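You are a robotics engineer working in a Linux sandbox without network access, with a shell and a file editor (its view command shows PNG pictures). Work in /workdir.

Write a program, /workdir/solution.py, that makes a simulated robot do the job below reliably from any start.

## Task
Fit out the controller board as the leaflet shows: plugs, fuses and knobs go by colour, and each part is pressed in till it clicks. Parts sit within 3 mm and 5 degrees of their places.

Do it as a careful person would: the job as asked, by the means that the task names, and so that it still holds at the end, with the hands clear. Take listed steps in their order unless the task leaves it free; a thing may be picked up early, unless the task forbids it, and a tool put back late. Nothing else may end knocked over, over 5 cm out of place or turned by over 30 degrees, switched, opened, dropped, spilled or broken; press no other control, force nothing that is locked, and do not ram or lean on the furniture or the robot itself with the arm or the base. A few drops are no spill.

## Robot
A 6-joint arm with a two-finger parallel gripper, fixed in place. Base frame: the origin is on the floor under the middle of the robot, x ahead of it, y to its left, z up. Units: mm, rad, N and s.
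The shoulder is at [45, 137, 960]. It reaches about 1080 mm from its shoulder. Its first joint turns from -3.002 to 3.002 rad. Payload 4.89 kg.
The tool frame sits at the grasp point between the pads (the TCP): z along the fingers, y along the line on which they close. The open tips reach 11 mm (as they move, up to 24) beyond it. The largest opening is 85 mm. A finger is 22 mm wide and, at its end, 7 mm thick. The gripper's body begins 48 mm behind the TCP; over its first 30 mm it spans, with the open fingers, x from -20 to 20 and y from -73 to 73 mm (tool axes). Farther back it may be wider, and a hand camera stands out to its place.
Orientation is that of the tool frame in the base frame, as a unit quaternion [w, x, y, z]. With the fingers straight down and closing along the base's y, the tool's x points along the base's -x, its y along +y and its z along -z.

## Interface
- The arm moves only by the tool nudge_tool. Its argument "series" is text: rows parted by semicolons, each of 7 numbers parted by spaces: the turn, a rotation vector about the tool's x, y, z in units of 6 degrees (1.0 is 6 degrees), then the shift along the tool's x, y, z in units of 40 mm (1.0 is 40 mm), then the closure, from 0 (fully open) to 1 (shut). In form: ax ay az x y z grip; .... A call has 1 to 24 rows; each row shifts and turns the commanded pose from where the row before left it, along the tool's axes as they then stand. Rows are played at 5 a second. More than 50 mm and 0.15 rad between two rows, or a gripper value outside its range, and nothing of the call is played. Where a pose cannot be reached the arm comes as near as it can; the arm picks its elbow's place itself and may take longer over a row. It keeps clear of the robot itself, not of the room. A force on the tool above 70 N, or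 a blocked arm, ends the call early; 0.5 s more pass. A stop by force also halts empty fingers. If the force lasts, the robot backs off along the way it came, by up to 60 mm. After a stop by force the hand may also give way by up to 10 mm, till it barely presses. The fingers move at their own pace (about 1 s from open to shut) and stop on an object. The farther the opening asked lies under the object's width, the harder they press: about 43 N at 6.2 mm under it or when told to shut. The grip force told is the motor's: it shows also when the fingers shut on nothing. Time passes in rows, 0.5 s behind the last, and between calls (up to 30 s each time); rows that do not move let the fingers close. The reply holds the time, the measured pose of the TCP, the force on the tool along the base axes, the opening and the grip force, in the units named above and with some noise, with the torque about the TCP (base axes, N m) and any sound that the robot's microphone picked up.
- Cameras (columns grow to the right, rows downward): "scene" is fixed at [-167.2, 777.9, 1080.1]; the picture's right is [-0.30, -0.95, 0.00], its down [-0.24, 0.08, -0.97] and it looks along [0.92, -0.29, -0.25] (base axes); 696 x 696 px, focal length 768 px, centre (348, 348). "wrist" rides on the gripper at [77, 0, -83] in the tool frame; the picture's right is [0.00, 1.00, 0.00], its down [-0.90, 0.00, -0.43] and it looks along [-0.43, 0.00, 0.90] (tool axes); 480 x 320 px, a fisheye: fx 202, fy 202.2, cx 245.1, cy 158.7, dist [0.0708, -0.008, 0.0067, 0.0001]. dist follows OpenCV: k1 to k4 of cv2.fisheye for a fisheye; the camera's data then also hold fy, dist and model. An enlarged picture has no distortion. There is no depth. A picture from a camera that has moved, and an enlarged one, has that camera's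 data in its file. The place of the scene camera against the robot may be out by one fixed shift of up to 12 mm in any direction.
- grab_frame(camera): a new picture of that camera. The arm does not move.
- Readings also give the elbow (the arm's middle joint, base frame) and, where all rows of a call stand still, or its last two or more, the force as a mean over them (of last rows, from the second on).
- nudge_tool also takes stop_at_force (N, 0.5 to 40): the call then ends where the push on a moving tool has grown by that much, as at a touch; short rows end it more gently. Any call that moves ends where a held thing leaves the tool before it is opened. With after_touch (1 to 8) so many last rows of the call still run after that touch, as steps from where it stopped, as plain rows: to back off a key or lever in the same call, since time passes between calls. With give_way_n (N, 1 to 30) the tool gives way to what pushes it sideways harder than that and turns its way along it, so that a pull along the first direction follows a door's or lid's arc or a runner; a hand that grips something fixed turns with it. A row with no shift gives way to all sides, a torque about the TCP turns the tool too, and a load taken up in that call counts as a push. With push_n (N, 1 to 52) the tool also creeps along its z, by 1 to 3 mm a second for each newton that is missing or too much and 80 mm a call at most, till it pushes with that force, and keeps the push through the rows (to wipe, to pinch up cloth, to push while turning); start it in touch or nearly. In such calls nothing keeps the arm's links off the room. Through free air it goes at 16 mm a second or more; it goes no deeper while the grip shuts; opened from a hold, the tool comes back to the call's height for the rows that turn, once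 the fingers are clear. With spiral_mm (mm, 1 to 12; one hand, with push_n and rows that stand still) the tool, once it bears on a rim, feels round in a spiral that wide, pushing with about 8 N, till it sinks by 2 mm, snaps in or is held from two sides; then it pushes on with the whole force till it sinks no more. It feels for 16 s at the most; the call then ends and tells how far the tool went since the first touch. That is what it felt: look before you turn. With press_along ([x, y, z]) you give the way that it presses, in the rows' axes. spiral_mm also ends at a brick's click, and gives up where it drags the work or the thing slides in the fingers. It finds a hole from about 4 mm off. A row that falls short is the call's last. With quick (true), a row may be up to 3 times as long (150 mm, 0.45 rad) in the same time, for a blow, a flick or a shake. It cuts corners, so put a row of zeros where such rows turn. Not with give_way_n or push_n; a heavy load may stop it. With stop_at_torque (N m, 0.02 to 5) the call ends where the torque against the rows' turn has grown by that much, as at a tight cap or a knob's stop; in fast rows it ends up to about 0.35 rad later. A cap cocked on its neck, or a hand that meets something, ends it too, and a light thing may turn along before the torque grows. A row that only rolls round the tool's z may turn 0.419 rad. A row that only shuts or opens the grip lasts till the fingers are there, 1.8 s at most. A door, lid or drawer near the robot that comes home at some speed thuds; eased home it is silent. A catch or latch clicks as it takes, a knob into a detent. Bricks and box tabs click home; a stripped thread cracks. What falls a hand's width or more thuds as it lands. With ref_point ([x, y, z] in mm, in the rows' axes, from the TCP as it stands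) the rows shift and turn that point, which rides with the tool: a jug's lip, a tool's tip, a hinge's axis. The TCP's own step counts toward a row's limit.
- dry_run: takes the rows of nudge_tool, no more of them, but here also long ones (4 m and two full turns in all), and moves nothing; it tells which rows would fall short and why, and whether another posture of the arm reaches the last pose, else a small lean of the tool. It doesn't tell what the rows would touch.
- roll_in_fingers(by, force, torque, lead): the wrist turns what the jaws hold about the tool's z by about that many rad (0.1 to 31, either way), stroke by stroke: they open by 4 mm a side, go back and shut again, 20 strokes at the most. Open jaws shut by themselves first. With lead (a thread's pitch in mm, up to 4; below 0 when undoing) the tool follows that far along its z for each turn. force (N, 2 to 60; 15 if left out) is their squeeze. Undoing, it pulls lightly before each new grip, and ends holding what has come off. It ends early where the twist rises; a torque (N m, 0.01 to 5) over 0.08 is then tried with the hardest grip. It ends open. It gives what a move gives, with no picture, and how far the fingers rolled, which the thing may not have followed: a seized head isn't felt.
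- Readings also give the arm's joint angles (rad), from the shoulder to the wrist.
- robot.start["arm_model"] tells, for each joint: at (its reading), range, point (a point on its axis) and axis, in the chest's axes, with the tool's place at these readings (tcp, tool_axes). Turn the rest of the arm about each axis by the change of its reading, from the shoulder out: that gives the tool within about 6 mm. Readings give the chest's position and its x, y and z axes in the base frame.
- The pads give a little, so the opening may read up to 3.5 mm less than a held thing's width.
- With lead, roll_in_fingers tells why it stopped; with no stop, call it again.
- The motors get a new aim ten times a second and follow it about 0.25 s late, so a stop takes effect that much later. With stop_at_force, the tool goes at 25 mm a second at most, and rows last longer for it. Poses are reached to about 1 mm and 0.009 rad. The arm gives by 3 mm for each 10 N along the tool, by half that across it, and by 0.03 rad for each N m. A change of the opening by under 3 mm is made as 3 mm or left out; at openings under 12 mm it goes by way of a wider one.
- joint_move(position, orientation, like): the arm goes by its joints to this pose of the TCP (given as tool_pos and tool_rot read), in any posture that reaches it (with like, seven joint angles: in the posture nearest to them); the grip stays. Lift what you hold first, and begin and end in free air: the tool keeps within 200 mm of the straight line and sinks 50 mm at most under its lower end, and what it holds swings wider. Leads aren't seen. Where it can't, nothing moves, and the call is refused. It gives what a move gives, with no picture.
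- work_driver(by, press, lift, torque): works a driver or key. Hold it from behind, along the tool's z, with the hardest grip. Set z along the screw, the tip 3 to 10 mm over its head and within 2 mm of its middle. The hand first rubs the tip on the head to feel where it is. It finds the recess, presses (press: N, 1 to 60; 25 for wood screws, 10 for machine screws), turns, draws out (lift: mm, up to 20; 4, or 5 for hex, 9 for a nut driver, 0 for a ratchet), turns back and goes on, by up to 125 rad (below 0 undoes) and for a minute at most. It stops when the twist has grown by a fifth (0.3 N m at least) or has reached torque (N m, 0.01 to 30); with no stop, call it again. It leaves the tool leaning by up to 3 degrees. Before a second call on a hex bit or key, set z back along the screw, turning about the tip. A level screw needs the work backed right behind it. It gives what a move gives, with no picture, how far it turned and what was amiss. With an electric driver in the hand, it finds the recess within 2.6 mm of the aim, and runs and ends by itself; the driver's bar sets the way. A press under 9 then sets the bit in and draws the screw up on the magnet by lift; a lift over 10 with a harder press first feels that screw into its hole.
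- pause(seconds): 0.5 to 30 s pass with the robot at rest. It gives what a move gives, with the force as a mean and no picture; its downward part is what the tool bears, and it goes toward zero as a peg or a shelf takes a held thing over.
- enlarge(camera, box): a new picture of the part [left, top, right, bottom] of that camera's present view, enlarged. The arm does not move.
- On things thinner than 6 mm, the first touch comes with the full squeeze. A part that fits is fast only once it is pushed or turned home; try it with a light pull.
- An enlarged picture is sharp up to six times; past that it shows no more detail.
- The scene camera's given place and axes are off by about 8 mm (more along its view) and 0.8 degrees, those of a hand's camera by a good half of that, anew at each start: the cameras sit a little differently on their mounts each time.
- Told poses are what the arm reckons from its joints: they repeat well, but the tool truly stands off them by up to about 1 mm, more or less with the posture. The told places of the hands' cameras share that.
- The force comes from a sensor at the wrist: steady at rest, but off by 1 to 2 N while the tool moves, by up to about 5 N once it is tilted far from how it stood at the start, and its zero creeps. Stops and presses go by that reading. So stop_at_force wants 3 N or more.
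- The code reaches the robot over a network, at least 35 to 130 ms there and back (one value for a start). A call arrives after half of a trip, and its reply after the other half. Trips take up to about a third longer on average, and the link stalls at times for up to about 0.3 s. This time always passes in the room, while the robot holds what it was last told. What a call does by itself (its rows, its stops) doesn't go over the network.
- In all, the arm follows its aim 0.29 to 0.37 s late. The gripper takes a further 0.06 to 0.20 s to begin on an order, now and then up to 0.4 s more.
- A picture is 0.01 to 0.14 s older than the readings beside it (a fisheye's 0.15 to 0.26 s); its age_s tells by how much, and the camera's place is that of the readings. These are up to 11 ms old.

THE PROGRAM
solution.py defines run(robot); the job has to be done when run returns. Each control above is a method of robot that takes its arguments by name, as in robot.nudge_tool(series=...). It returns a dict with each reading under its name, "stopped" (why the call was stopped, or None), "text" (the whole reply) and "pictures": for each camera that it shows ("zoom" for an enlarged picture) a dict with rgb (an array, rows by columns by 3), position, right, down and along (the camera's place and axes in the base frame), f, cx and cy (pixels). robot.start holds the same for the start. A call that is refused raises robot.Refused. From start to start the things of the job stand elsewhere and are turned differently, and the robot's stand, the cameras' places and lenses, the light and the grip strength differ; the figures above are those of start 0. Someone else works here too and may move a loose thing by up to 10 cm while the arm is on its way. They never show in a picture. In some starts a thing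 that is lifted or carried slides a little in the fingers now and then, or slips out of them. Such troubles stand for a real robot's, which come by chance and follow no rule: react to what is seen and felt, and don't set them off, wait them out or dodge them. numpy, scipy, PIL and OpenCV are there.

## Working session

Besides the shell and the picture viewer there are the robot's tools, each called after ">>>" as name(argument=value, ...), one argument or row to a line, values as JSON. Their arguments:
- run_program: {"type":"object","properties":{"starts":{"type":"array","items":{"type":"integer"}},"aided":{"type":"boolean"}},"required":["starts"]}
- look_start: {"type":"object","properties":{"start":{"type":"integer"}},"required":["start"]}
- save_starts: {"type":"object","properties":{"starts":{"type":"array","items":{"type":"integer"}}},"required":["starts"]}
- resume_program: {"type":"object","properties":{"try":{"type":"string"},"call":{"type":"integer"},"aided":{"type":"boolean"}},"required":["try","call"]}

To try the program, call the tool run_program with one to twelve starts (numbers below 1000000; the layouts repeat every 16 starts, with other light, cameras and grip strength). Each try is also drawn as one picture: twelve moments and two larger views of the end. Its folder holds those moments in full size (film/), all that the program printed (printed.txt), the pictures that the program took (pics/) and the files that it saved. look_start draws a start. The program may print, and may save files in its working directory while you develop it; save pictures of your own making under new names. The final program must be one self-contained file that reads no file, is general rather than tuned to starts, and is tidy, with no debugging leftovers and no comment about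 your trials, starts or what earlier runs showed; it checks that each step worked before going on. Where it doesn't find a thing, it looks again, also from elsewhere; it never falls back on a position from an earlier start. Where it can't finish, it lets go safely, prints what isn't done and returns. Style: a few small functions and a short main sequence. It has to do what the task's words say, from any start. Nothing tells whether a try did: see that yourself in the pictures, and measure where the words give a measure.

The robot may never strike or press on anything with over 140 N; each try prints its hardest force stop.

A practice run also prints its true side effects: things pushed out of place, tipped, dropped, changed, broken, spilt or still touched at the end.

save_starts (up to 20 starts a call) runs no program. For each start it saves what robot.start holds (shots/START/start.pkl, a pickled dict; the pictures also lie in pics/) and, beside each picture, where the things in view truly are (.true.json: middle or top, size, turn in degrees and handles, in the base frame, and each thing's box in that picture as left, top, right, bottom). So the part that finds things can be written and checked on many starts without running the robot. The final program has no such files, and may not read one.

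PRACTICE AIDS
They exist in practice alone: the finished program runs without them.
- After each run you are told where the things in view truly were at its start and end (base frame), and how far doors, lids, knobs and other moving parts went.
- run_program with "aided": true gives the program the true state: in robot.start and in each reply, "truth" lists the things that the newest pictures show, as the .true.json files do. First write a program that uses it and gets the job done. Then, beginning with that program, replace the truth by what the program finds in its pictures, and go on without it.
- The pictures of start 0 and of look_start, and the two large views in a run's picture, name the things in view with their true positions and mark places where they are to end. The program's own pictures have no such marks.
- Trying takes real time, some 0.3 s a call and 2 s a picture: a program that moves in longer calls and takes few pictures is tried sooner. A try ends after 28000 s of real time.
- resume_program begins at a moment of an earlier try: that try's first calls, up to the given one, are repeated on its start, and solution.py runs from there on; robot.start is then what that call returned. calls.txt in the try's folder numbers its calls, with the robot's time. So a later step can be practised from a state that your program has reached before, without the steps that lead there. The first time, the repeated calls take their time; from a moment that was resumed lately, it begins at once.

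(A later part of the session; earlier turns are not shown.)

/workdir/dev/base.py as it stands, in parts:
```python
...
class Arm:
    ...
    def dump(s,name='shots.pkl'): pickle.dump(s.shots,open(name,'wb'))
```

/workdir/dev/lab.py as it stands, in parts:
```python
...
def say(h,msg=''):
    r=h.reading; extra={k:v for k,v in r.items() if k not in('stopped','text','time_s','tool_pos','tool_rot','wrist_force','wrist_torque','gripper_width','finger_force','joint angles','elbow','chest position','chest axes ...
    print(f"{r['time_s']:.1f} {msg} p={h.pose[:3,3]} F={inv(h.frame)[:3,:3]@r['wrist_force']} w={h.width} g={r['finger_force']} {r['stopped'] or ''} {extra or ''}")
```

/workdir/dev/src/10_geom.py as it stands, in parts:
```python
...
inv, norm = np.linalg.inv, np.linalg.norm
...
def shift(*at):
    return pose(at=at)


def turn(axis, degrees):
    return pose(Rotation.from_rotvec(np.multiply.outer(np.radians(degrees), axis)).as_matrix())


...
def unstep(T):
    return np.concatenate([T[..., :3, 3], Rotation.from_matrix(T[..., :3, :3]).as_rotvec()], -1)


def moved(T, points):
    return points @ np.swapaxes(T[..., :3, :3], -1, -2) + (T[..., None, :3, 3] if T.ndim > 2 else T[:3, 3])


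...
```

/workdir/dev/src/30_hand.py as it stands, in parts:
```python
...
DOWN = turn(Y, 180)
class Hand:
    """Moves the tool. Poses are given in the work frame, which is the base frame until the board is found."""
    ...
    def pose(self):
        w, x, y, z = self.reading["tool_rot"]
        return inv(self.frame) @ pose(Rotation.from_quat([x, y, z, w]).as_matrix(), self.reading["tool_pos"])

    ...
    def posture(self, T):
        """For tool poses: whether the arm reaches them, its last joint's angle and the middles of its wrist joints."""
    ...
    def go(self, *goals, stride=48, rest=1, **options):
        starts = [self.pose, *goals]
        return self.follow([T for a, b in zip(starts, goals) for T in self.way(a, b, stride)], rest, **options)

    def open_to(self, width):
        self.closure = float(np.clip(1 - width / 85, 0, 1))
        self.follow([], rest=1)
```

View /tmp/m.png

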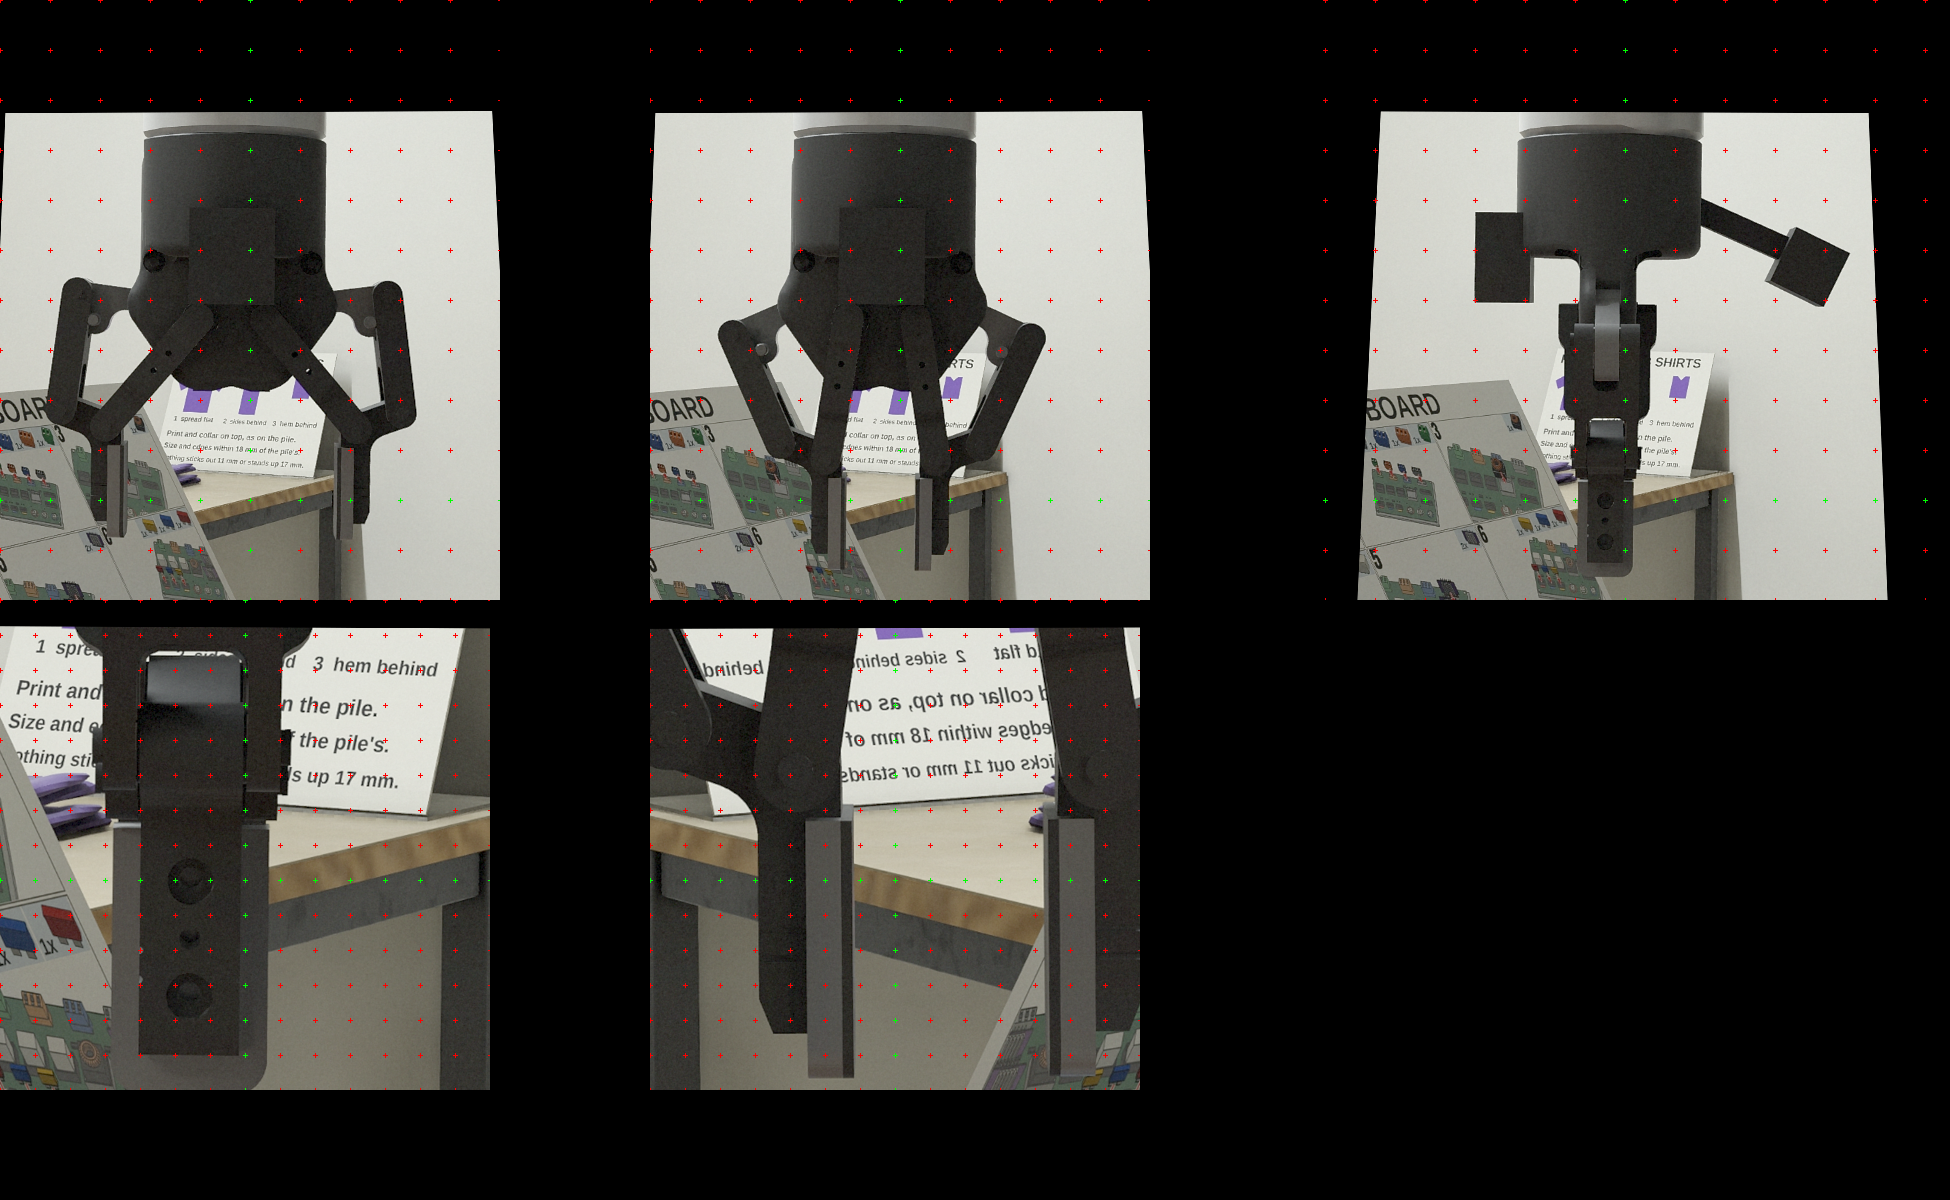

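```bash
cd /workdir; ls; ls dev dev/src runs; cat dev/src/10_geom.py; cat dev/src/30_hand.py; cat dev/lab.py
```

```text
dev
pics
runs
shots
solution.py
start0
dev:
__pycache__
ba.py
base.py
cam.py
dims.py
fitdev.py
he0.npy
lab.py
meas.py
meas2.py
mont.py
poses0.pkl
show.py
src

dev/src:
10_geom.py
30_hand.py

runs:
002_start1
003_start0
004_start0
005_start0
006_start0
007_start0
007_start1
007_start20
007_start7
008_start1
008_start20
008_start37
008_start7
009_start0
import itertools

import cv2
import numpy as np
from scipy.spatial.transform import Rotation

inv, norm = np.linalg.inv, np.linalg.norm
X, Y, Z = np.eye(3)


# ---------------------------------------------------------------- poses (4 x 4 matrices, mm)

def pose(rot=np.eye(3), at=(0, 0, 0)):
    rot, at = np.asarray(rot, float), np.asarray(at, float)
    out = np.zeros(np.broadcast_shapes(rot.shape[:-2], at.shape[:-1]) + (4, 4))
    out[..., :3, :3], out[..., :3, 3], out[..., 3, 3] = rot, at, 1
    return out


def shift(*at):
    return pose(at=at)


def turn(axis, degrees):
    return pose(Rotation.from_rotvec(np.multiply.outer(np.radians(degrees), axis)).as_matrix())


def step(vector):
    """The pose given by a shift and a rotation vector."""
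    return pose(Rotation.from_rotvec(vector[..., 3:]).as_matrix(), vector[..., :3])


def unstep(T):
    return np.concatenate([T[..., :3, 3], Rotation.from_matrix(T[..., :3, :3]).as_rotvec()], -1)


def moved(T, points):
    return points @ np.swapaxes(T[..., :3, :3], -1, -2) + (T[..., None, :3, 3] if T.ndim > 2 else T[:3, 3])


def spaced(low, high, gap):
    """Middles of equal pieces, about gap long."""
    count = max(1, round((high - low) / gap))
    return low + (np.arange(count) + 0.5) * (high - low) / count


# ---------------------------------------------------------------- shapes

class Solid:
    """An upright prism: a box (size x, y) or a cylinder (size is its diameter), from z = low to high."""

    def __init__(self, size, low, high, colour="black", at=(0, 0)):
        self.round, self.colour, self.low, self.high = np.isscalar(size), colour, low, high
        half = np.ones(2) * size / 2
        angles = np.arange(20) * np.pi / 10
        ring = np.c_[np.cos(angles), np.sin(angles)] if self.round else [(1, 1), (-1, 1), (-1, -1), (1, -1)]
        self.ring = np.c_[ring * half + at, np.zeros(len(ring))]
        self.sides = np.roll(self.ring, -1, 0) - self.ring
        self.normals = np.cross(self.sides, Z) / norm(self.sides, axis=1)[:, None]
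        self.planes = np.r_[np.c_[self.normals, -(self.normals * self.ring).sum(1)], [[0, 0, 1, -high], [0, 0, -1, low]]]
        self.middle, self.half = np.r_[at, (low + high) / 2], np.r_[half, (high - low) / 2]

    def edges(self, gap):
        """Rows: a point, its edge's direction, the normals of both faces, whether it shows only in outline."""
        for i, (corner, side, normal) in enumerate(zip(self.ring, self.sides, self.normals)):
            length = norm(side)
            for z, face in ((self.low, -Z), (self.high, Z))[int(self.low == self.high):]:
                for s in spaced(0, length, gap):
                    yield np.r_[corner + side * s / length + z * Z, side / length, normal, face, 0]
            if self.high - self.low > gap:
                for z in spaced(self.low, self.high, gap):
                    yield np.r_[corner + z * Z, Z, normal, self.normals[i - 1], self.round]

    def skin(self, gap):
        """Rows: a point of the surface and its normal times the area that it stands for."""
        rim = self.ring.copy()
        if self.round:
            rim = self.ring[::2]
        heights = spaced(self.low, self.high, gap)
        for corner, side in zip(rim, np.roll(rim, -1, 0) - rim):
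            shares = spaced(0, norm(side), gap) / norm(side)
            area = np.cross(side, Z) * (self.high - self.low) / len(shares) / len(heights)
            yield from (np.r_[corner + side * s + z * Z, area] for s in shares for z in heights)
        xs, ys = (spaced(-h, h, gap) for h in self.half[:2])
        area = 4 * self.half[0] * self.half[1] / len(xs) / len(ys)
        for x, y, side in itertools.product(xs, ys, (-1, 1)):
            if not self.round or np.hypot(x, y) < self.half[0]:
                yield np.r_[self.middle + (x, y, side * self.half[2]), side * area * Z]


class Shape:
    """A rigid thing made of solids."""

    def __init__(self, solids, gap=1.5):
        self.solids, self.gap = solids, gap
        self.planes = np.concatenate([s.planes for s in solids])
        self.firsts = np.cumsum([0] + [len(s.planes) for s in solids[:-1]])
        self.middles, self.halves = np.array([s.middle for s in solids]), np.array([s.half for s in solids])
        low, high = (self.middles - self.halves).min(0), (self.middles + self.halves).max(0)
        self.middle, self.size = (low + high) / 2, high - low
        self.edges = np.array([row for s in solids for row in s.edges(gap)])
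        self.edges = self.edges[self.depth(self.edges[:, :3]) < 0.05]

    def depth(self, points):
        """How far points lie inside."""
        return -np.maximum.reduceat(points @ self.planes[:, :3].T + self.planes[:, 3], self.firsts, 1).min(1)

    def hides(self, points, eye):
        """Whether the shape stands between points and an eye."""
        height = points @ self.planes[:, :3].T + self.planes[:, 3] + 0.1
        slope = (eye - points) @ self.planes[:, :3].T + 1e-9
        enter = np.maximum.reduceat(np.where(slope < 0, -height / slope, 0), self.firsts, 1)
        leave = np.minimum.reduceat(np.where(slope > 0, -height / slope, 1), self.firsts, 1)
        return (np.maximum(enter, 0) < leave).any(1)

    def outline(self, eye):
        """Points and directions of the edges that show from an eye."""
        e = self.edges
        first, second = (((eye - e[:, :3]) * e[:, i:i + 3]).sum(1) > 0 for i in (6, 9))
        e = e[np.where(e[:, 12] > 0, first != second, first | second)]
        e = e[~self.hides(e[:, :3], eye)]
        return e[:, :3], e[:, 3:6]


# ---------------------------------------------------------------- the arm and its hand

DOWN = turn(Y, 180)


class Hand:
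    """Moves the tool. Poses are given in the work frame, which is the base frame until the board is found."""

    def __init__(self, robot):
        self.robot, self.reading, self.frame, self.closure = robot, robot.start, np.eye(4), 0.0
        self.lens = robot.start["pictures"]["wrist"]
        self.camera = inv(self.pose) @ camera_pose(self.lens)
        self.camera_error = np.eye(4)
        model = robot.start["arm_model"]
        points = np.array(model["point"] + [model["tcp"]]) + robot.start["chest position"]
        across = np.array(model["axis"][1])
        self.side = (points[6] - points[0]) @ across
        self.inset = (points[6] - points[4]) @ across
        points -= np.outer((points - points[0]) @ across, across)
        self.shoulder = points[1]
        self.upper, self.fore, self.wrist, self.length = (norm(points[a] - points[b]) for a, b in ((1, 3), (3, 4), (5, 7), (5, 7)))
        self.wrist = norm(np.cross(points[5] - points[7], model["axis"][6]))
        self.length = abs((points[5] - points[7]) @ model["axis"][6])

    @property
    def pose(self):
        w, x, y, z = self.reading["tool_rot"]
        return inv(self.frame) @ pose(Rotation.from_quat([x, y, z, w]).as_matrix(), self.reading["tool_pos"])

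    @property
    def width(self):
        return self.reading["gripper_width"]

    def posture(self, T):
        """For tool poses: whether the arm reaches them, its last joint's angle and the middles of its wrist joints."""
        T = self.frame @ T
        axis = T[..., :3, 2]
        second = T[..., :3, 3] - self.length * axis
        out = second - self.shoulder
        swing = np.arctan2(out[..., 1], out[..., 0]) - np.arcsin(np.minimum(self.side / norm(out[..., :2], axis=-1), 1))
        across = np.stack([-np.sin(swing), np.cos(swing), 0 * swing], -1)
        link = np.cross(across, axis)
        bend = norm(link, axis=-1)
        link = link / np.maximum(bend, 1e-9)[..., None]
        first = second + self.wrist * link
        stretch = norm(first - self.inset * across - self.shoulder, axis=-1)
        roll = np.arctan2(-(link * T[..., :3, 1]).sum(-1), (link * T[..., :3, 0]).sum(-1))
        fine = (stretch < self.upper + self.fore - 12) & (stretch > 300) & (bend > 0.35) & (abs(roll) < 2.9)
        joints = np.stack([second, first, first - self.inset * across], -2)
        return fine, roll, moved(inv(self.frame), joints)

    def way(self, start, goal, stride=48, sweep=0.14):
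        """Poses from start to goal: straight, and rolling the way round that the last joint allows."""
        ends = []
        for T in (start, goal):
            axis = np.cross(-Z, T[:3, 2])
            lean = axis * np.arctan2(norm(axis), -T[2, 2]) / max(norm(axis), 1e-9)
            upright = Rotation.from_rotvec(-lean).as_matrix() @ T[:3, :3] @ DOWN[:3, :3]
            ends.append(np.r_[T[:3, 3], lean, np.arctan2(upright[1, 0], upright[0, 0])])
        change = ends[1] - ends[0]
        rolled = self.posture(start)[1] - self.posture(goal)[1]
        change[6] += 2 * np.pi * np.round((rolled - change[6]) / (2 * np.pi))
        count = int(max(norm(change[:3]) / stride, np.hypot(norm(change[3:6]), change[6]) * 1.05 / sweep)) + 1
        q = ends[0] + np.outer(np.arange(1, count + 1) / count, change)
        return step(q[:, :6]) @ turn(Z, np.degrees(q[:, 6])) @ DOWN

    def follow(self, poses, rest=1, **options):
        """Plays poses as rows, then rests; tells why it was stopped, if it was."""
        poses = np.array([self.pose, *poses])
        steps = unstep(inv(poses[:-1]) @ poses[1:]) if len(poses) > 1 else np.zeros((0, 6))
        rows = [[*s[3:] / np.radians(6), *s[:3] / 40, self.closure] for s in [*steps, *np.zeros((rest, 6))]]
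        for first in range(0, len(rows), 24):
            series = ";".join(" ".join(f"{value:.5f}" for value in row) for row in rows[first:first + 24])
            self.reading = self.robot.nudge_tool(series=series, **options)
            if self.reading["stopped"]:
                break
        return self.reading["stopped"]

    def go(self, *goals, stride=48, rest=1, **options):
        starts = [self.pose, *goals]
        return self.follow([T for a, b in zip(starts, goals) for T in self.way(a, b, stride)], rest, **options)

    def open_to(self, width):
        self.closure = float(np.clip(1 - width / 85, 0, 1))
        self.follow([], rest=1)
import sys,pickle,time
sys.path.insert(0,'/workdir/dev')
exec(open('/workdir/dev/src/10_geom.py').read())
def camera_pose(p): return pose(np.c_[p['right'],p['down'],p['along']],p['position'])
exec(open('/workdir/dev/src/30_hand.py').read())
np.set_printoptions(precision=2,suppress=True,linewidth=150)
def say(h,msg=''):
    r=h.reading; extra={k:v for k,v in r.items() if k not in('stopped','text','time_s','tool_pos','tool_rot','wrist_force','wrist_torque','gripper_width','finger_force','joint angles','elbow','chest position','chest axes','pictures',"joints allow a turn about the tool's z of",'arm_model')}
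    print(f"{r['time_s']:.1f} {msg} p={h.pose[:3,3]} F={inv(h.frame)[:3,:3]@r['wrist_force']} w={h.width} g={r['finger_force']} {r['stopped'] or ''} {extra or ''}")
```

```bash
cd /workdir; cat dev/fitdev.py; cat dev/dims.py; cat solution.py; cat dev/show.py; cat dev/cam.py
```

```text
exec(open('/workdir/dev/src/10_geom.py').read())
import pickle
from show import mont
class View:
    def __init__(s,pic,mount=np.eye(4),frame=np.eye(4)):
        s.told=pose(np.c_[pic['right'],pic['down'],pic['along']],pic['position']); s.T=inv(frame)@s.told@mount
        s.f=pic['f']; s.c=np.array([pic['cx'],pic['cy']])-.5; s.rgb=pic['rgb']; s.tag=pic.get('tag')
        s.soft=cv2.GaussianBlur(np.sqrt(s.rgb.astype(np.float32)/255),(0,0),1.0)
    def px(s,P):
        c=moved(inv(s.T),P); return s.c+s.f*c[...,:2]/c[...,2:]
def match(v,P,D,reach):
    uv=v.px(P); t=v.px(P+.1*D)-uv; L=norm(t,axis=1); t/=L[:,None]+1e-9; n=t[:,::-1]*[1,-1]
    k=np.arange(-reach-1,reach+2); q=uv[:,None]+n[:,None]*k[None,:,None]
    prof=sum(cv2.remap(v.soft,(q+t[:,None]*o).astype(np.float32),None,cv2.INTER_LINEAR,borderMode=cv2.BORDER_REPLICATE) for o in(-2,0,2))/3
    g=norm(prof[:,2:]-prof[:,:-2],axis=2); k=k[1:-1]
    pk=(g[:,1:-1]>=g[:,2:])&(g[:,1:-1]>g[:,:-2])
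    w=np.minimum(g[:,1:-1],.12)*pk*np.exp(-.5*(k[1:-1]/(.6*reach))**2); j=w.argmax(1)+1; i=np.arange(len(P))
    a,b,c=g[i,j-1],g[i,j],g[i,j+1]; off=k[j]+.5*(a-c)/np.minimum(a-2*b+c,-1e-6)
    ok=pk[i,j-1]&(b>.02)&(uv.min(1)>reach)&(uv.max(1)<480-reach)
    return uv+n*np.clip(off,-reach,reach)[:,None],n,ok*np.minimum(b/.08,1),off
def draw(v,shape,T,crop=None,size=None):
    P,D=shape.outline(moved(inv(T),v.T[:3,3])); im=v.rgb.copy(); uv=v.px(moved(T,P))
    c=v.px(moved(T,shape.middle)); k=1
    if crop:
        k=size/(2*crop); A=np.array([[k,0,size/2-k*c[0]],[0,k,size/2-k*c[1]]]); im=cv2.warpAffine(im,A,(size,size),flags=cv2.INTER_CUBIC); uv=uv*k+A[:,2]
    for p in uv: cv2.circle(im,tuple(np.round(p*16).astype(int)),10,(255,0,255),-1,cv2.LINE_AA,4)
    return im
def fit(shape,T,views,reaches=(20,14,10,7,5,4,3,3)):
    for reach in reaches:
        A=[];b=[];W=[]
        C=T@shift(*shape.middle)
        for v in views:
            P,D=shape.outline(moved(inv(T),v.T[:3,3])); Pw=moved(T,P)
            q,n,w,off=match(v,Pw,D@T[:3,:3].T,reach); uv=v.px(Pw)
            J=np.stack([((v.px(moved(C@step(e*h)@inv(C),Pw))-uv)*n).sum(1)/h for e,h in zip(np.eye(6),[.1]*3+[.005]*3)],1)
            A.append(J);b.append(off);W.append(w)
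        A,b,W=map(np.concatenate,(A,b,W)); x=np.zeros(6)
        for _ in range(4):
            w=W/(1+((b-A@x)/(reach/4))**2); x=np.linalg.solve(A.T@(A*w[:,None])+np.diag([1,1,1,100,100,100]),A.T@(w*b))
        T=C@step(x)@inv(C)@T
    return T,float((W*(abs(b-A@x)<1.5)).mean())
from fitdev import *
import json
from scipy.optimize import least_squares
S=pickle.load(open('../runs/006_start0/shots.pkl','rb')); M=step(np.load('he0.npy')[:6])
th=json.load(open('/workdir/shots/0/pics/000_scene.true.json'))['things']
def plug(w,t,z1,z2,tw,tt): return [Solid((w,t),z1,z2),Solid((tw,tt),0,z1)]
def relay(w,t,z1,z2,px,py,pw,pt): return [Solid((w,t),z1,z2)]+[Solid((pw,pt),0,z1,at=(i*px,j*py)) for i in(-1,0,1) for j in(-1,1)]
def fuse(w,t,z1,z2,z3,cw,ct,bx,bw): return [Solid((w,t),z1,z2),Solid((cw,ct),z2,z3)]+[Solid((bw,.8),0,z1,at=(i*bx,0)) for i in(-1,1)]
def card(w,z1,z2,tw,hw,ht,h1,h2): return [Solid((w,1.6),z1,z2),Solid((tw,1.6),0,z1),Solid((hw,ht),h1,h2)]
def trafo(w,z1,z2,d,z3): return [Solid((w,w),z1,z2),Solid(d,z2+3,z3)]
def knob(d,z1,d2,z2): return [Solid(d,0,z1),Solid(d2,z2,z2)]
K={0:(plug,[16,14,8,22,13.4,7]),1:(plug,[23.6,14,8,22,21,7]),2:(plug,[23.6,14,8,22,21,7]),4:(relay,[22,17.3,4,29,7,5.5,2,.8]),5:(relay,[22,17.3,4,29,7,5.5,2,.8]),6:(relay,[22,17.3,4,29,7,5.5,2,.8]),7:(fuse,[18.4,5.4,7,17.5,19,19,6,4.5,5]),8:(fuse,[18.4,5.4,7,17.5,19,19,6,4.5,5]),9:(fuse,[18.4,5.4,7,17.5,19,19,6,4.5,5]),10:(trafo,[30,4,21,27,25]),11:(card,[42,8,38,34,24,14,10,36]),12:(card,[42,8,38,34,24,14,10,36]),13:(knob,[20,15,17,16]),14:(knob,[20,15,17,16]),15:(knob,[20,15,17,16])}
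ims=[];out={}
for i,(fn,d) in K.items():
    t=th[i]; V=[View(p,M) for p in S[36+4*i:40+4*i]]; sh=Shape(fn(*d)); best=[]
    for tilt in {t['tilt'],-t['tilt']}:
        T=shift(*t['centre'])@turn(Z,t['yaw'])@turn(X,tilt)@shift(*-sh.middle)
        best.append(fit(sh,T,V))
    T,q=max(best,key=lambda b:b[1]); d=np.array(d,float)
    for reach in (8,6,4,3,3):
        sh=Shape(fn(*d)); obs=[]
        for v in V:
            P,D=sh.outline(moved(inv(T),v.T[:3,3])); g,n,w,off=match(v,moved(T,P),D@T[:3,:3].T,reach)
            sol=fn(*d); k=np.argmin([abs((np.abs(P-s.middle)-s.half).max(1))+(abs(norm(P[:,:2],axis=1)-s.half[0]) if s.round else abs(np.sort(np.abs(P-s.middle)-s.half,1)[:,1])) for s in sol],0)
            obs.append((v,k,(P-sh.middles[k])/(sh.halves[k]+1e-9),g,n,w))
        def res(x):
            sol=fn(*x[6:]); m=np.array([s.middle for s in sol]); h=np.array([s.half for s in sol])
            return np.concatenate([((v.px(moved(T@step(x[:6]),m[k]+r*h[k]))-g)*n).sum(1)*np.sqrt(w) for v,k,r,g,n,w in obs]+[(x[6:]-d)*1,x[:6]*.1])
        x=least_squares(res,np.r_[np.zeros(6),d],loss='cauchy',f_scale=reach/4).x; T=T@step(x[:6]); d=x[6:]
    sh=Shape(fn(*d)); T,q2=fit(sh,T,V,(3,3)); out[i]=T
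    print(i,t['name'],d.round(2),round(q,2),round(q2,2),(moved(T,sh.middle)-t['centre']).round(1),np.degrees(np.arccos(T[2,2])).round(1))
    if i in(1,4,9,10,11,14): ims+=[draw(v,sh,T,170 if i in(10,11) else 120,300) for v in V]
pickle.dump(out,open('poses0.pkl','wb'))
mont(ims,4)
exec(open('/workdir/dev/lab.py').read())
def run(robot):
    h=Hand(robot); print(h.side,h.inset,h.upper,h.fore,h.wrist,h.length,h.shoulder,h.posture(h.pose))
    shots=[]
    sc=robot.start['pictures']['scene']; C=camera_pose(sc)
    def scene(tag,half=130,off=-60):
        c=moved(inv(C),moved(h.frame@h.pose,np.array([0,0,off]))); u,v=348+sc['f']*c[:2]/c[2]
        p=robot.enlarge(camera='scene',box=[int(u-half),int(max(v-half,0)),int(u+half),int(v+half)])['pictures']['zoom']; shots.append(dict(p,tag=tag,T=h.frame@h.pose,w=h.width))
    T=shift(420,592,1000)@turn(Z,-17.5+180)@DOWN
    h.go(T); say(h); print(h.posture(h.pose)[1],h.reading['joint angles'])
    for w in (85,50,28,0):
        h.open_to(w); say(h,w); scene(w)
    h.open_to(28)
    h.go(T@turn(Z,90)); scene('side'); scene('tips',45,0);print(h.posture(h.pose)[1],h.reading['joint angles'])
    h.go(T@turn(Z,180)); scene('tips',45,0)
    h.frame=shift(686.06,515.83,750)@turn(Z,-45)
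    h.go(shift(200,-50,100)@turn(Z,90)@DOWN)
    for w in (85,50,28,0):
        h.go(shift(200,-50,38)@turn(Z,90)@DOWN); h.open_to(w); say(h)
        h.go(shift(200,-50,12)@turn(Z,90)@DOWN,stride=2,stop_at_force=4); say(h,'touch')
        h.follow([],rest=3); say(h,'rest')
    h.open_to(28)
    for tilt in (-30,-45,30,45,58):
        T=turn(Z,90)@turn(Y,-tilt)@DOWN
        h.go(shift(200,-50,70)@T); h.go(shift(200,-50,45)@T); say(h,tilt); print(h.posture(h.pose)[1:],h.reading['joint angles'])
        h.go(shift(200,-50,12)@T,stride=2,stop_at_force=4); say(h,'touch'); P=moved(h.pose,np.array([[11,0,24],[-11,0,24]])); print(P[:,2])
        h.go(shift(0,0,30)@h.pose)
    pickle.dump(shots,open('shots.pkl','wb'))
import cv2,numpy as np
def mont(ims,cols,out='/tmp/m.png',labels=None,scale=1):
    if scale!=1: ims=[cv2.resize(i,None,fx=scale,fy=scale,interpolation=cv2.INTER_AREA if scale<1 else cv2.INTER_CUBIC) for i in ims]
    h=max(i.shape[0] for i in ims); w=max(i.shape[1] for i in ims)
    rows=-(-len(ims)//cols); M=np.zeros((rows*h,cols*w,3),np.uint8)
    for k,i in enumerate(ims):
        y,x=k//cols*h,k%cols*w
        M[y:y+i.shape[0],x:x+i.shape[1]]=i if i.ndim==3 else i[...,None]
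        if labels: cv2.putText(M,str(labels[k]),(x+3,y+12),0,0.42,(255,255,0),1)
    cv2.imwrite(out,M[...,::-1])
import pickle,cv2,numpy as np
from base import *
def camR(p): return np.c_[p['right'],p['down'],p['along']]
def corrected(p,x):
    R=camR(p); return p['position']+R@x[:3], R@Rot.from_rotvec(x[3:6]).as_matrix()
def proj(p,x,P):
    o,R=corrected(p,x); c=(P-o)@R
    return np.stack([p['cx']+p['f']*c[...,0]/c[...,2]-.5,p['cy']+p['f']*c[...,1]/c[...,2]-.5],-1)
def ortho(V,x,O,B,ur,vr,z,s):
    u,v=np.meshgrid(np.arange(ur[0],ur[1],1/s),np.arange(vr[1],vr[0],-1/s))
    P=O+np.stack([u,v,u*0+z],-1)@B.T
    acc=np.zeros(P.shape,np.float32); W=np.zeros(P.shape[:2],np.float32)+1e-6
    for p in V:
        uv=proj(p,x,P).astype(np.float32)
        ok=(uv.min(-1)>1)&(uv.max(-1)<478)
        acc+=cv2.remap(p['rgb'],uv[...,0],uv[...,1],cv2.INTER_LINEAR)*ok[...,None]; W+=ok
    return (acc/W[...,None]).astype(np.uint8)
def grid(im,ur,vr,s,step=10):
    im=im.copy()
    for u in range(int(np.ceil(ur[0]/step))*step,int(ur[1]),step):
        X=int(round((u-ur[0])*s)); cv2.putText(im,str(u),(X+2,12),0,.4,(255,255,0)); 
        for v in range(int(np.ceil(vr[0]/step))*step,int(vr[1]),step):
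            Y=int(round((vr[1]-v)*s)); cv2.drawMarker(im,(X,Y),(255,0,255),0,5)
    for v in range(int(np.ceil(vr[0]/step))*step,int(vr[1]),step):
        cv2.putText(im,str(v),(2,int((vr[1]-v)*s)),0,.4,(255,255,0))
    return im
```

View /workdir/start0/pics/000_scene.png

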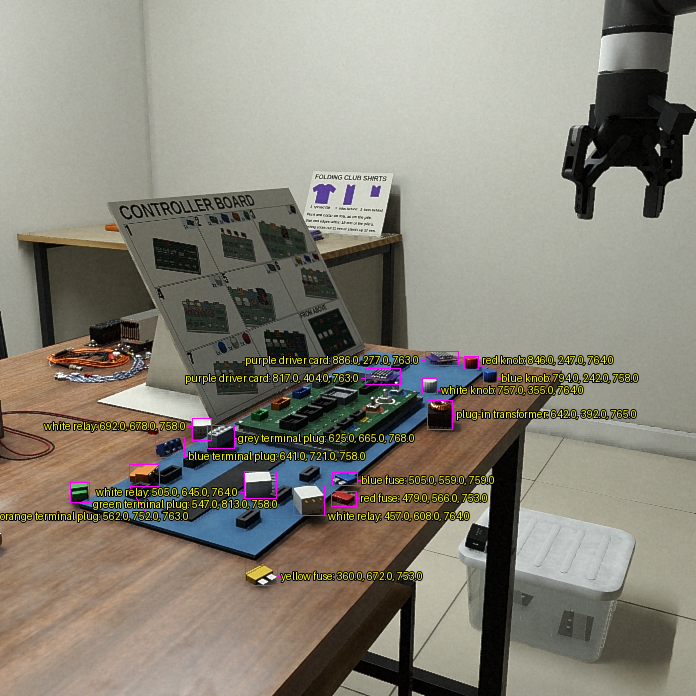

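```bash
cd /workdir/dev; python3 -c "
exec(open('lab.py').read())
import json
W=shift(686.06,515.83,750)@turn(Z,-45)
P=pickle.load(open('poses0.pkl','rb'))
th=json.load(open('/workdir/shots/0/pics/000_scene.true.json'))['things']
for i,t in enumerate(th):
    if i in P:
        T=inv(W)@P[i]; print(i,t['name'],T[:3,3],'x',T[:3,0],'y',T[:3,1],'z',T[:3,2])
    else: print(i,t['name'],moved(inv(W),np.array(t['centre'])),t.get('size'),t.get('yaw'),t.get('tilt'))
print(th[0])
"; ls /workdir/runs/006_start0 /workdir/runs/008_start1; cat /workdir/dev/base.py | head -80
```

```text
0 green terminal plug [-314.87  103.32    8.96] x [-0.75  0.66 -0.02] y [0.06 0.09 0.99] z [ 0.66  0.75 -0.11]
1 orange terminal plug [-257.09   89.25   12.92] x [0.96 0.27 0.01] y [-0.01 -0.    1.  ] z [ 0.27 -0.96 -0.  ]
2 blue terminal plug [-173.41  122.37    3.35] x [ 0.96 -0.28  0.04] y [0.08 0.43 0.9 ] z [-0.27 -0.86  0.43]
3 grey terminal plug [-148.66   62.3    18.  ] [31.0, 14.0, 22.0] -45.0 0
4 white relay [-235.91 -108.18   14.33] x [-0.75  0.66 -0.  ] y [-0.    0.01  1.  ] z [ 0.66  0.75 -0.  ]
5 white relay [-209.49  -48.43   14.22] x [-0.77 -0.64  0.  ] y [-0.    0.01  1.  ] z [-0.64  0.77 -0.  ]
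6 white relay [-98.69 127.45   7.95] x [ 0.62 -0.78  0.  ] y [-0.01 -0.    1.  ] z [-0.78 -0.62 -0.01]
7 red fuse [-172.5  -112.56    2.78] x [-0.11 -0.99  0.01] y [0.   0.01 1.  ] z [-0.99  0.11 -0.  ]
8 blue fuse [-167.7   -95.13    8.74] x [ 0.31  0.95 -0.01] y [0.01 0.   1.  ] z [ 0.95 -0.31 -0.01]
9 yellow fuse [-343.   -129.56    2.53] x [-0.97  0.25  0.  ] y [0.01 0.02 1.  ] z [ 0.25  0.97 -0.02]
10 plug-in transformer [  57.58 -118.17    0.76] x [-0.36  0.93  0.  ] y [-0.93 -0.36 -0.06] z [-0.06 -0.03  1.  ]
11 purple driver card [152.89  12.71  12.47] x [-0.06  1.   -0.01] y [-0.01  0.    1.  ] z [1.   0.06 0.  ]
12 purple driver card [297.78 -41.73  12.55] x [-0.76  0.66 -0.  ] y [-0.  0.  1.] z [ 0.66  0.76 -0.  ]
13 red knob [303.9  -76.89   5.54] x [0.98 0.19 0.  ] y [-0.19  0.98  0.  ] z [-0. -0.  1.]
14 white knob [163.99 -64.16   6.45] x [ 0.98  0.22 -0.  ] y [-0.22  0.98 -0.01] z [0.   0.01 1.  ]
15 blue knob [ 270.35 -117.47   -0.67] x [0.28 0.96 0.01] y [-0.96  0.28  0.  ] z [-0.   -0.01  1.  ]
{'name': 'green terminal plug', 'centre': [547.0, 813.0, 758.0], 'size': [16.0, 14.0, 22.0], 'yaw': 94.0, 'tilt': 97, 'foot_top_z': [750.0, 767.0], 'box': [70, 482, 89, 502]}
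/workdir/runs/006_start0:
calls.txt
film
film.png
pics
printed.txt
shots.pkl
solution.py

/workdir/runs/008_start1:
calls.txt
film
film.png
pics
printed.txt
shots.pkl
solution.py
import numpy as np, time, os, sys
from scipy.spatial.transform import Rotation as Rot
def quat2R(q): return Rot.from_quat([q[1],q[2],q[3],q[0]]).as_matrix()
def R2quat(R):
    q=Rot.from_matrix(R).as_quat(); return [float(q[3]),float(q[0]),float(q[1]),float(q[2])]
def Rz(a): return Rot.from_rotvec([0,0,a]).as_matrix()
def Ry(a): return Rot.from_rotvec([0,a,0]).as_matrix()
def Rx(a): return Rot.from_rotvec([a,0,0]).as_matrix()
DOWN=np.diag([-1.,1,-1])
CAM=np.array([77.,0,-83]); CAMR=np.array([[0,1,0],[-.903,0,-.43],[-.43,0,.903]]).T
def rows_to(p0,R0,p1,R1,grip,step=45,ang=0.14):
    rv=Rot.from_matrix(R0.T@R1).as_rotvec()
    n=max(1,int(np.ceil(np.linalg.norm(p1-p0)/step)),int(np.ceil(np.linalg.norm(rv)/ang)))
    rows=[]
    for i in range(n):
        R=R0@Rot.from_rotvec(rv*i/n).as_matrix()
        rows.append([*(rv/n/np.radians(6)),*(R.T@(p1-p0)/n/40),grip])
    return rows
def fmt(rows): return ";".join(" ".join(f"{v:.5f}" for v in r) for r in rows)
def fish_project(pic,P):
    d=np.atleast_2d(P)-pic['position']; x=d@pic['right']; y=d@pic['down']; z=d@pic['along']
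    r=np.hypot(x,y)+1e-9; th=np.arctan2(r,z); k=pic['dist']
    td=th*(1+k[0]*th**2+k[1]*th**4+k[2]*th**6+k[3]*th**8)
    return np.c_[pic['cx']+pic['f']*td*x/r,pic['cy']+pic['fy']*td*y/r]
def tool_for_cam(target,dist,R):
    """tool position at which the camera looks straight at target from dist"""
    return np.array(target,float)-R@CAMR[:,2]*dist-R@CAM
import pickle, json
class Arm:
    def __init__(s,robot):
        s.robot=robot; s.r=robot.start; s.grip=0; s.lens=robot.start['pictures']['wrist']; s.shots=[]
    @property
    def p(s): return np.array(s.r['tool_pos'],float)
    @property
    def R(s): return quat2R(s.r['tool_rot'])
    def go(s,p,R,settle=2,step=45,ang=0.14,**kw):
        rows=rows_to(s.p,s.R,np.array(p,float),R,s.grip,step,ang)+[[0]*6+[s.grip]]*settle
        for i in range(0,len(rows),24):
            s.r=s.robot.nudge_tool(series=fmt(rows[i:i+24]),**kw)
            if s.r['stopped']: print('stopped',s.r['stopped']); break
        return s.r
    def zoom(s,P,half=40,tag=None):
        c=dict(s.lens); C=s.R@CAMR
        c.update(position=s.p+s.R@CAM,right=C[:,0],down=C[:,1],along=C[:,2])
        u,v=fish_project(c,np.array(P,float))[0]
        u=np.clip(u,half,480-half); v=np.clip(v,half,320-half)
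        pic=s.robot.enlarge(camera='wrist',box=[int(u-half),int(v-half),int(u+half),int(v+half)])['pictures']['zoom']
        pic=dict(pic,tag=tag,tool_p=s.p,tool_R=s.R,joints=s.r['joint angles'])
        s.shots.append(pic); return pic
    def frame(s,tag=None,camera='wrist'):
        pic=s.robot.grab_frame(camera=camera)['pictures'][camera]
        pic=dict(pic,tag=tag,tool_p=s.p,tool_R=s.R,joints=s.r['joint angles'])
        s.shots.append(pic); return pic
    def dump(s,name='shots.pkl'): pickle.dump(s.shots,open(name,'wb'))
```

```bash
cd /workdir; cat > dev/exp1.py <<'EOF'
exec(open('/workdir/dev/lab.py').read())
W=shift(686.06,515.83,750)@turn(Z,-45)
P0={k:inv(W)@v for k,v in pickle.load(open('/workdir/dev/poses0.pkl','rb')).items()}
P0[3]=shift(-148,62,7)
shots=[]
def grasp(alpha,side,y,z):
    a=np.radians(alpha); zt=-np.array([0,np.cos(a),np.sin(a)]); xt=side*np.array([0,-np.sin(a),np.cos(a)])
    return pose(np.c_[xt,np.cross(zt,xt),zt],np.array([0,y,z])-23.6*zt)
def zoom(h,P,half=40,tag=None):
    c=moved(inv(h.pose@h.camera),np.array(P,float)); L=h.lens; r=np.hypot(*c[:2]); th=np.arctan2(r,c[2]); k=L['dist']
    td=th*(1+k[0]*th**2+k[1]*th**4+k[2]*th**6+k[3]*th**8)
    u,v=np.array([L['cx'],L['cy']])+L['f']*td*c[:2]/r; u=np.clip(u,half,480-half); v=np.clip(v,half,320-half)
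    p=h.robot.enlarge(camera='wrist',box=[int(u-half),int(v-half),int(u+half),int(v+half)])['pictures']['zoom']
    shots.append(dict(p,tag=tag,tool=h.pose,w=h.width)); pickle.dump(shots,open('shots.pkl','wb'))
def up(T,z): return shift(0,0,z)@T
def travel(h,T,z=150):
    a=up(h.pose,max(0,z-h.pose[2,3])); b=up(T,max(0,z-T[2,3]))
    h.go(a,b,T,rest=2)
def pick(h,i,G,w):
    T=P0[i]@G; print('pick',i,h.posture(T)[:2]); travel(h,up(T,30)); h.open_to(w+9); h.go(T,stride=4,stop_at_force=5,rest=2); say(h,'at grasp'); print(unstep(inv(T)@h.pose))
    h.open_to(0); say(h,'closed'); Gm=inv(P0[i])@h.pose; Gm[0,3]=0
    h.go(up(h.pose,40),stride=15); say(h,'lifted')
    return Gm
def place(h,G,S,w,tag,clear=14):
    T=S@G; print('place',h.posture(T)[:2]); travel(h,up(T,clear)); print(unstep(inv(up(T,clear))@h.pose)); zoom(h,S[:3,3]+(0,0,15),tag=tag+' hover')
    h.go(up(T,-3),stride=1.5,stop_at_force=4,rest=2); say(h,'touch'); print('part',unstep(inv(S)@h.pose@inv(G)))
    zoom(h,S[:3,3]+(0,0,12),tag=tag+' touch')
    h.open_to(w+5); say(h,'open'); h.go(h.pose@shift(0,0,-30),stride=10); zoom(h,S[:3,3]+(0,0,12),tag=tag+' loose')
def press(h,S,top,tag,yaw=0):
    T=shift(*S[:3,3])@shift(0,0,top+23.6)@turn(Z,yaw)@DOWN
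    travel(h,up(T,16),100); h.open_to(0)
    h.go(up(T,-3),stride=1.5,stop_at_force=4,rest=2); say(h,'press touch'); print('above seat',h.pose[2,3]-T[2,3])
    for k in range(12):
        h.reading=h.robot.nudge_tool(series='0 0 0 0 0 0.04 1;0 0 0 0 0 0 1;0 0 0 0 0 0 1'); say(h,'%.2f'%(h.pose[2,3]-T[2,3]))
        if h.reading['wrist_force'][2]>42: break
    print(h.reading['text'])
    h.go(up(T,10),stride=5); h.go(up(T,-3),stride=1.5,stop_at_force=4,rest=2); print('above seat',h.pose[2,3]-T[2,3])
    h.go(up(T,45),rest=2); zoom(h,S[:3,3]+(0,0,12),tag=tag+' done')
def seat(u,v,z,yaw=180): return shift(u,v,22+z)@turn(Z,yaw)
EOF
cat > solution.py <<'EOF'
exec(open('/workdir/dev/exp1.py').read())
def run(robot):
    h=Hand(robot); h.go(shift(0,0,0)@h.pose); h.frame=W
    h.go(shift(0,-50,200)@turn(Z,90)@DOWN)
    G=pick(h,1,grasp(35,1,1.2,18.5),23.6); S=seat(-34,55,1); place(h,G,S,23.6,'orange'); press(h,S,21.7,'orange',90)
    G=pick(h,10,grasp(90,1,0,12),30); S=seat(27,6,.3); place(h,G,S,30,'trafo'); press(h,S,29,'trafo',90)
    G=pick(h,4,grasp(35,1,1.5,25),22); S=seat(-48,6,.3); place(h,G,S,22,'relay'); press(h,S,29,'relay',90)
    G=pick(h,9,grasp(35,1,4.6,20),19); S=seat(-24,-49,1); place(h,G,S,19,'fuse'); press(h,S,19.1,'fuse',90)
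    G=pick(h,14,grasp(90,1,0,5),20); S=seat(50,-48,7); place(h,G,S,20,'knob'); press(h,S,16,'knob',90)
    h.go(up(h.pose,100))
EOF
```

```text
(no output)
```

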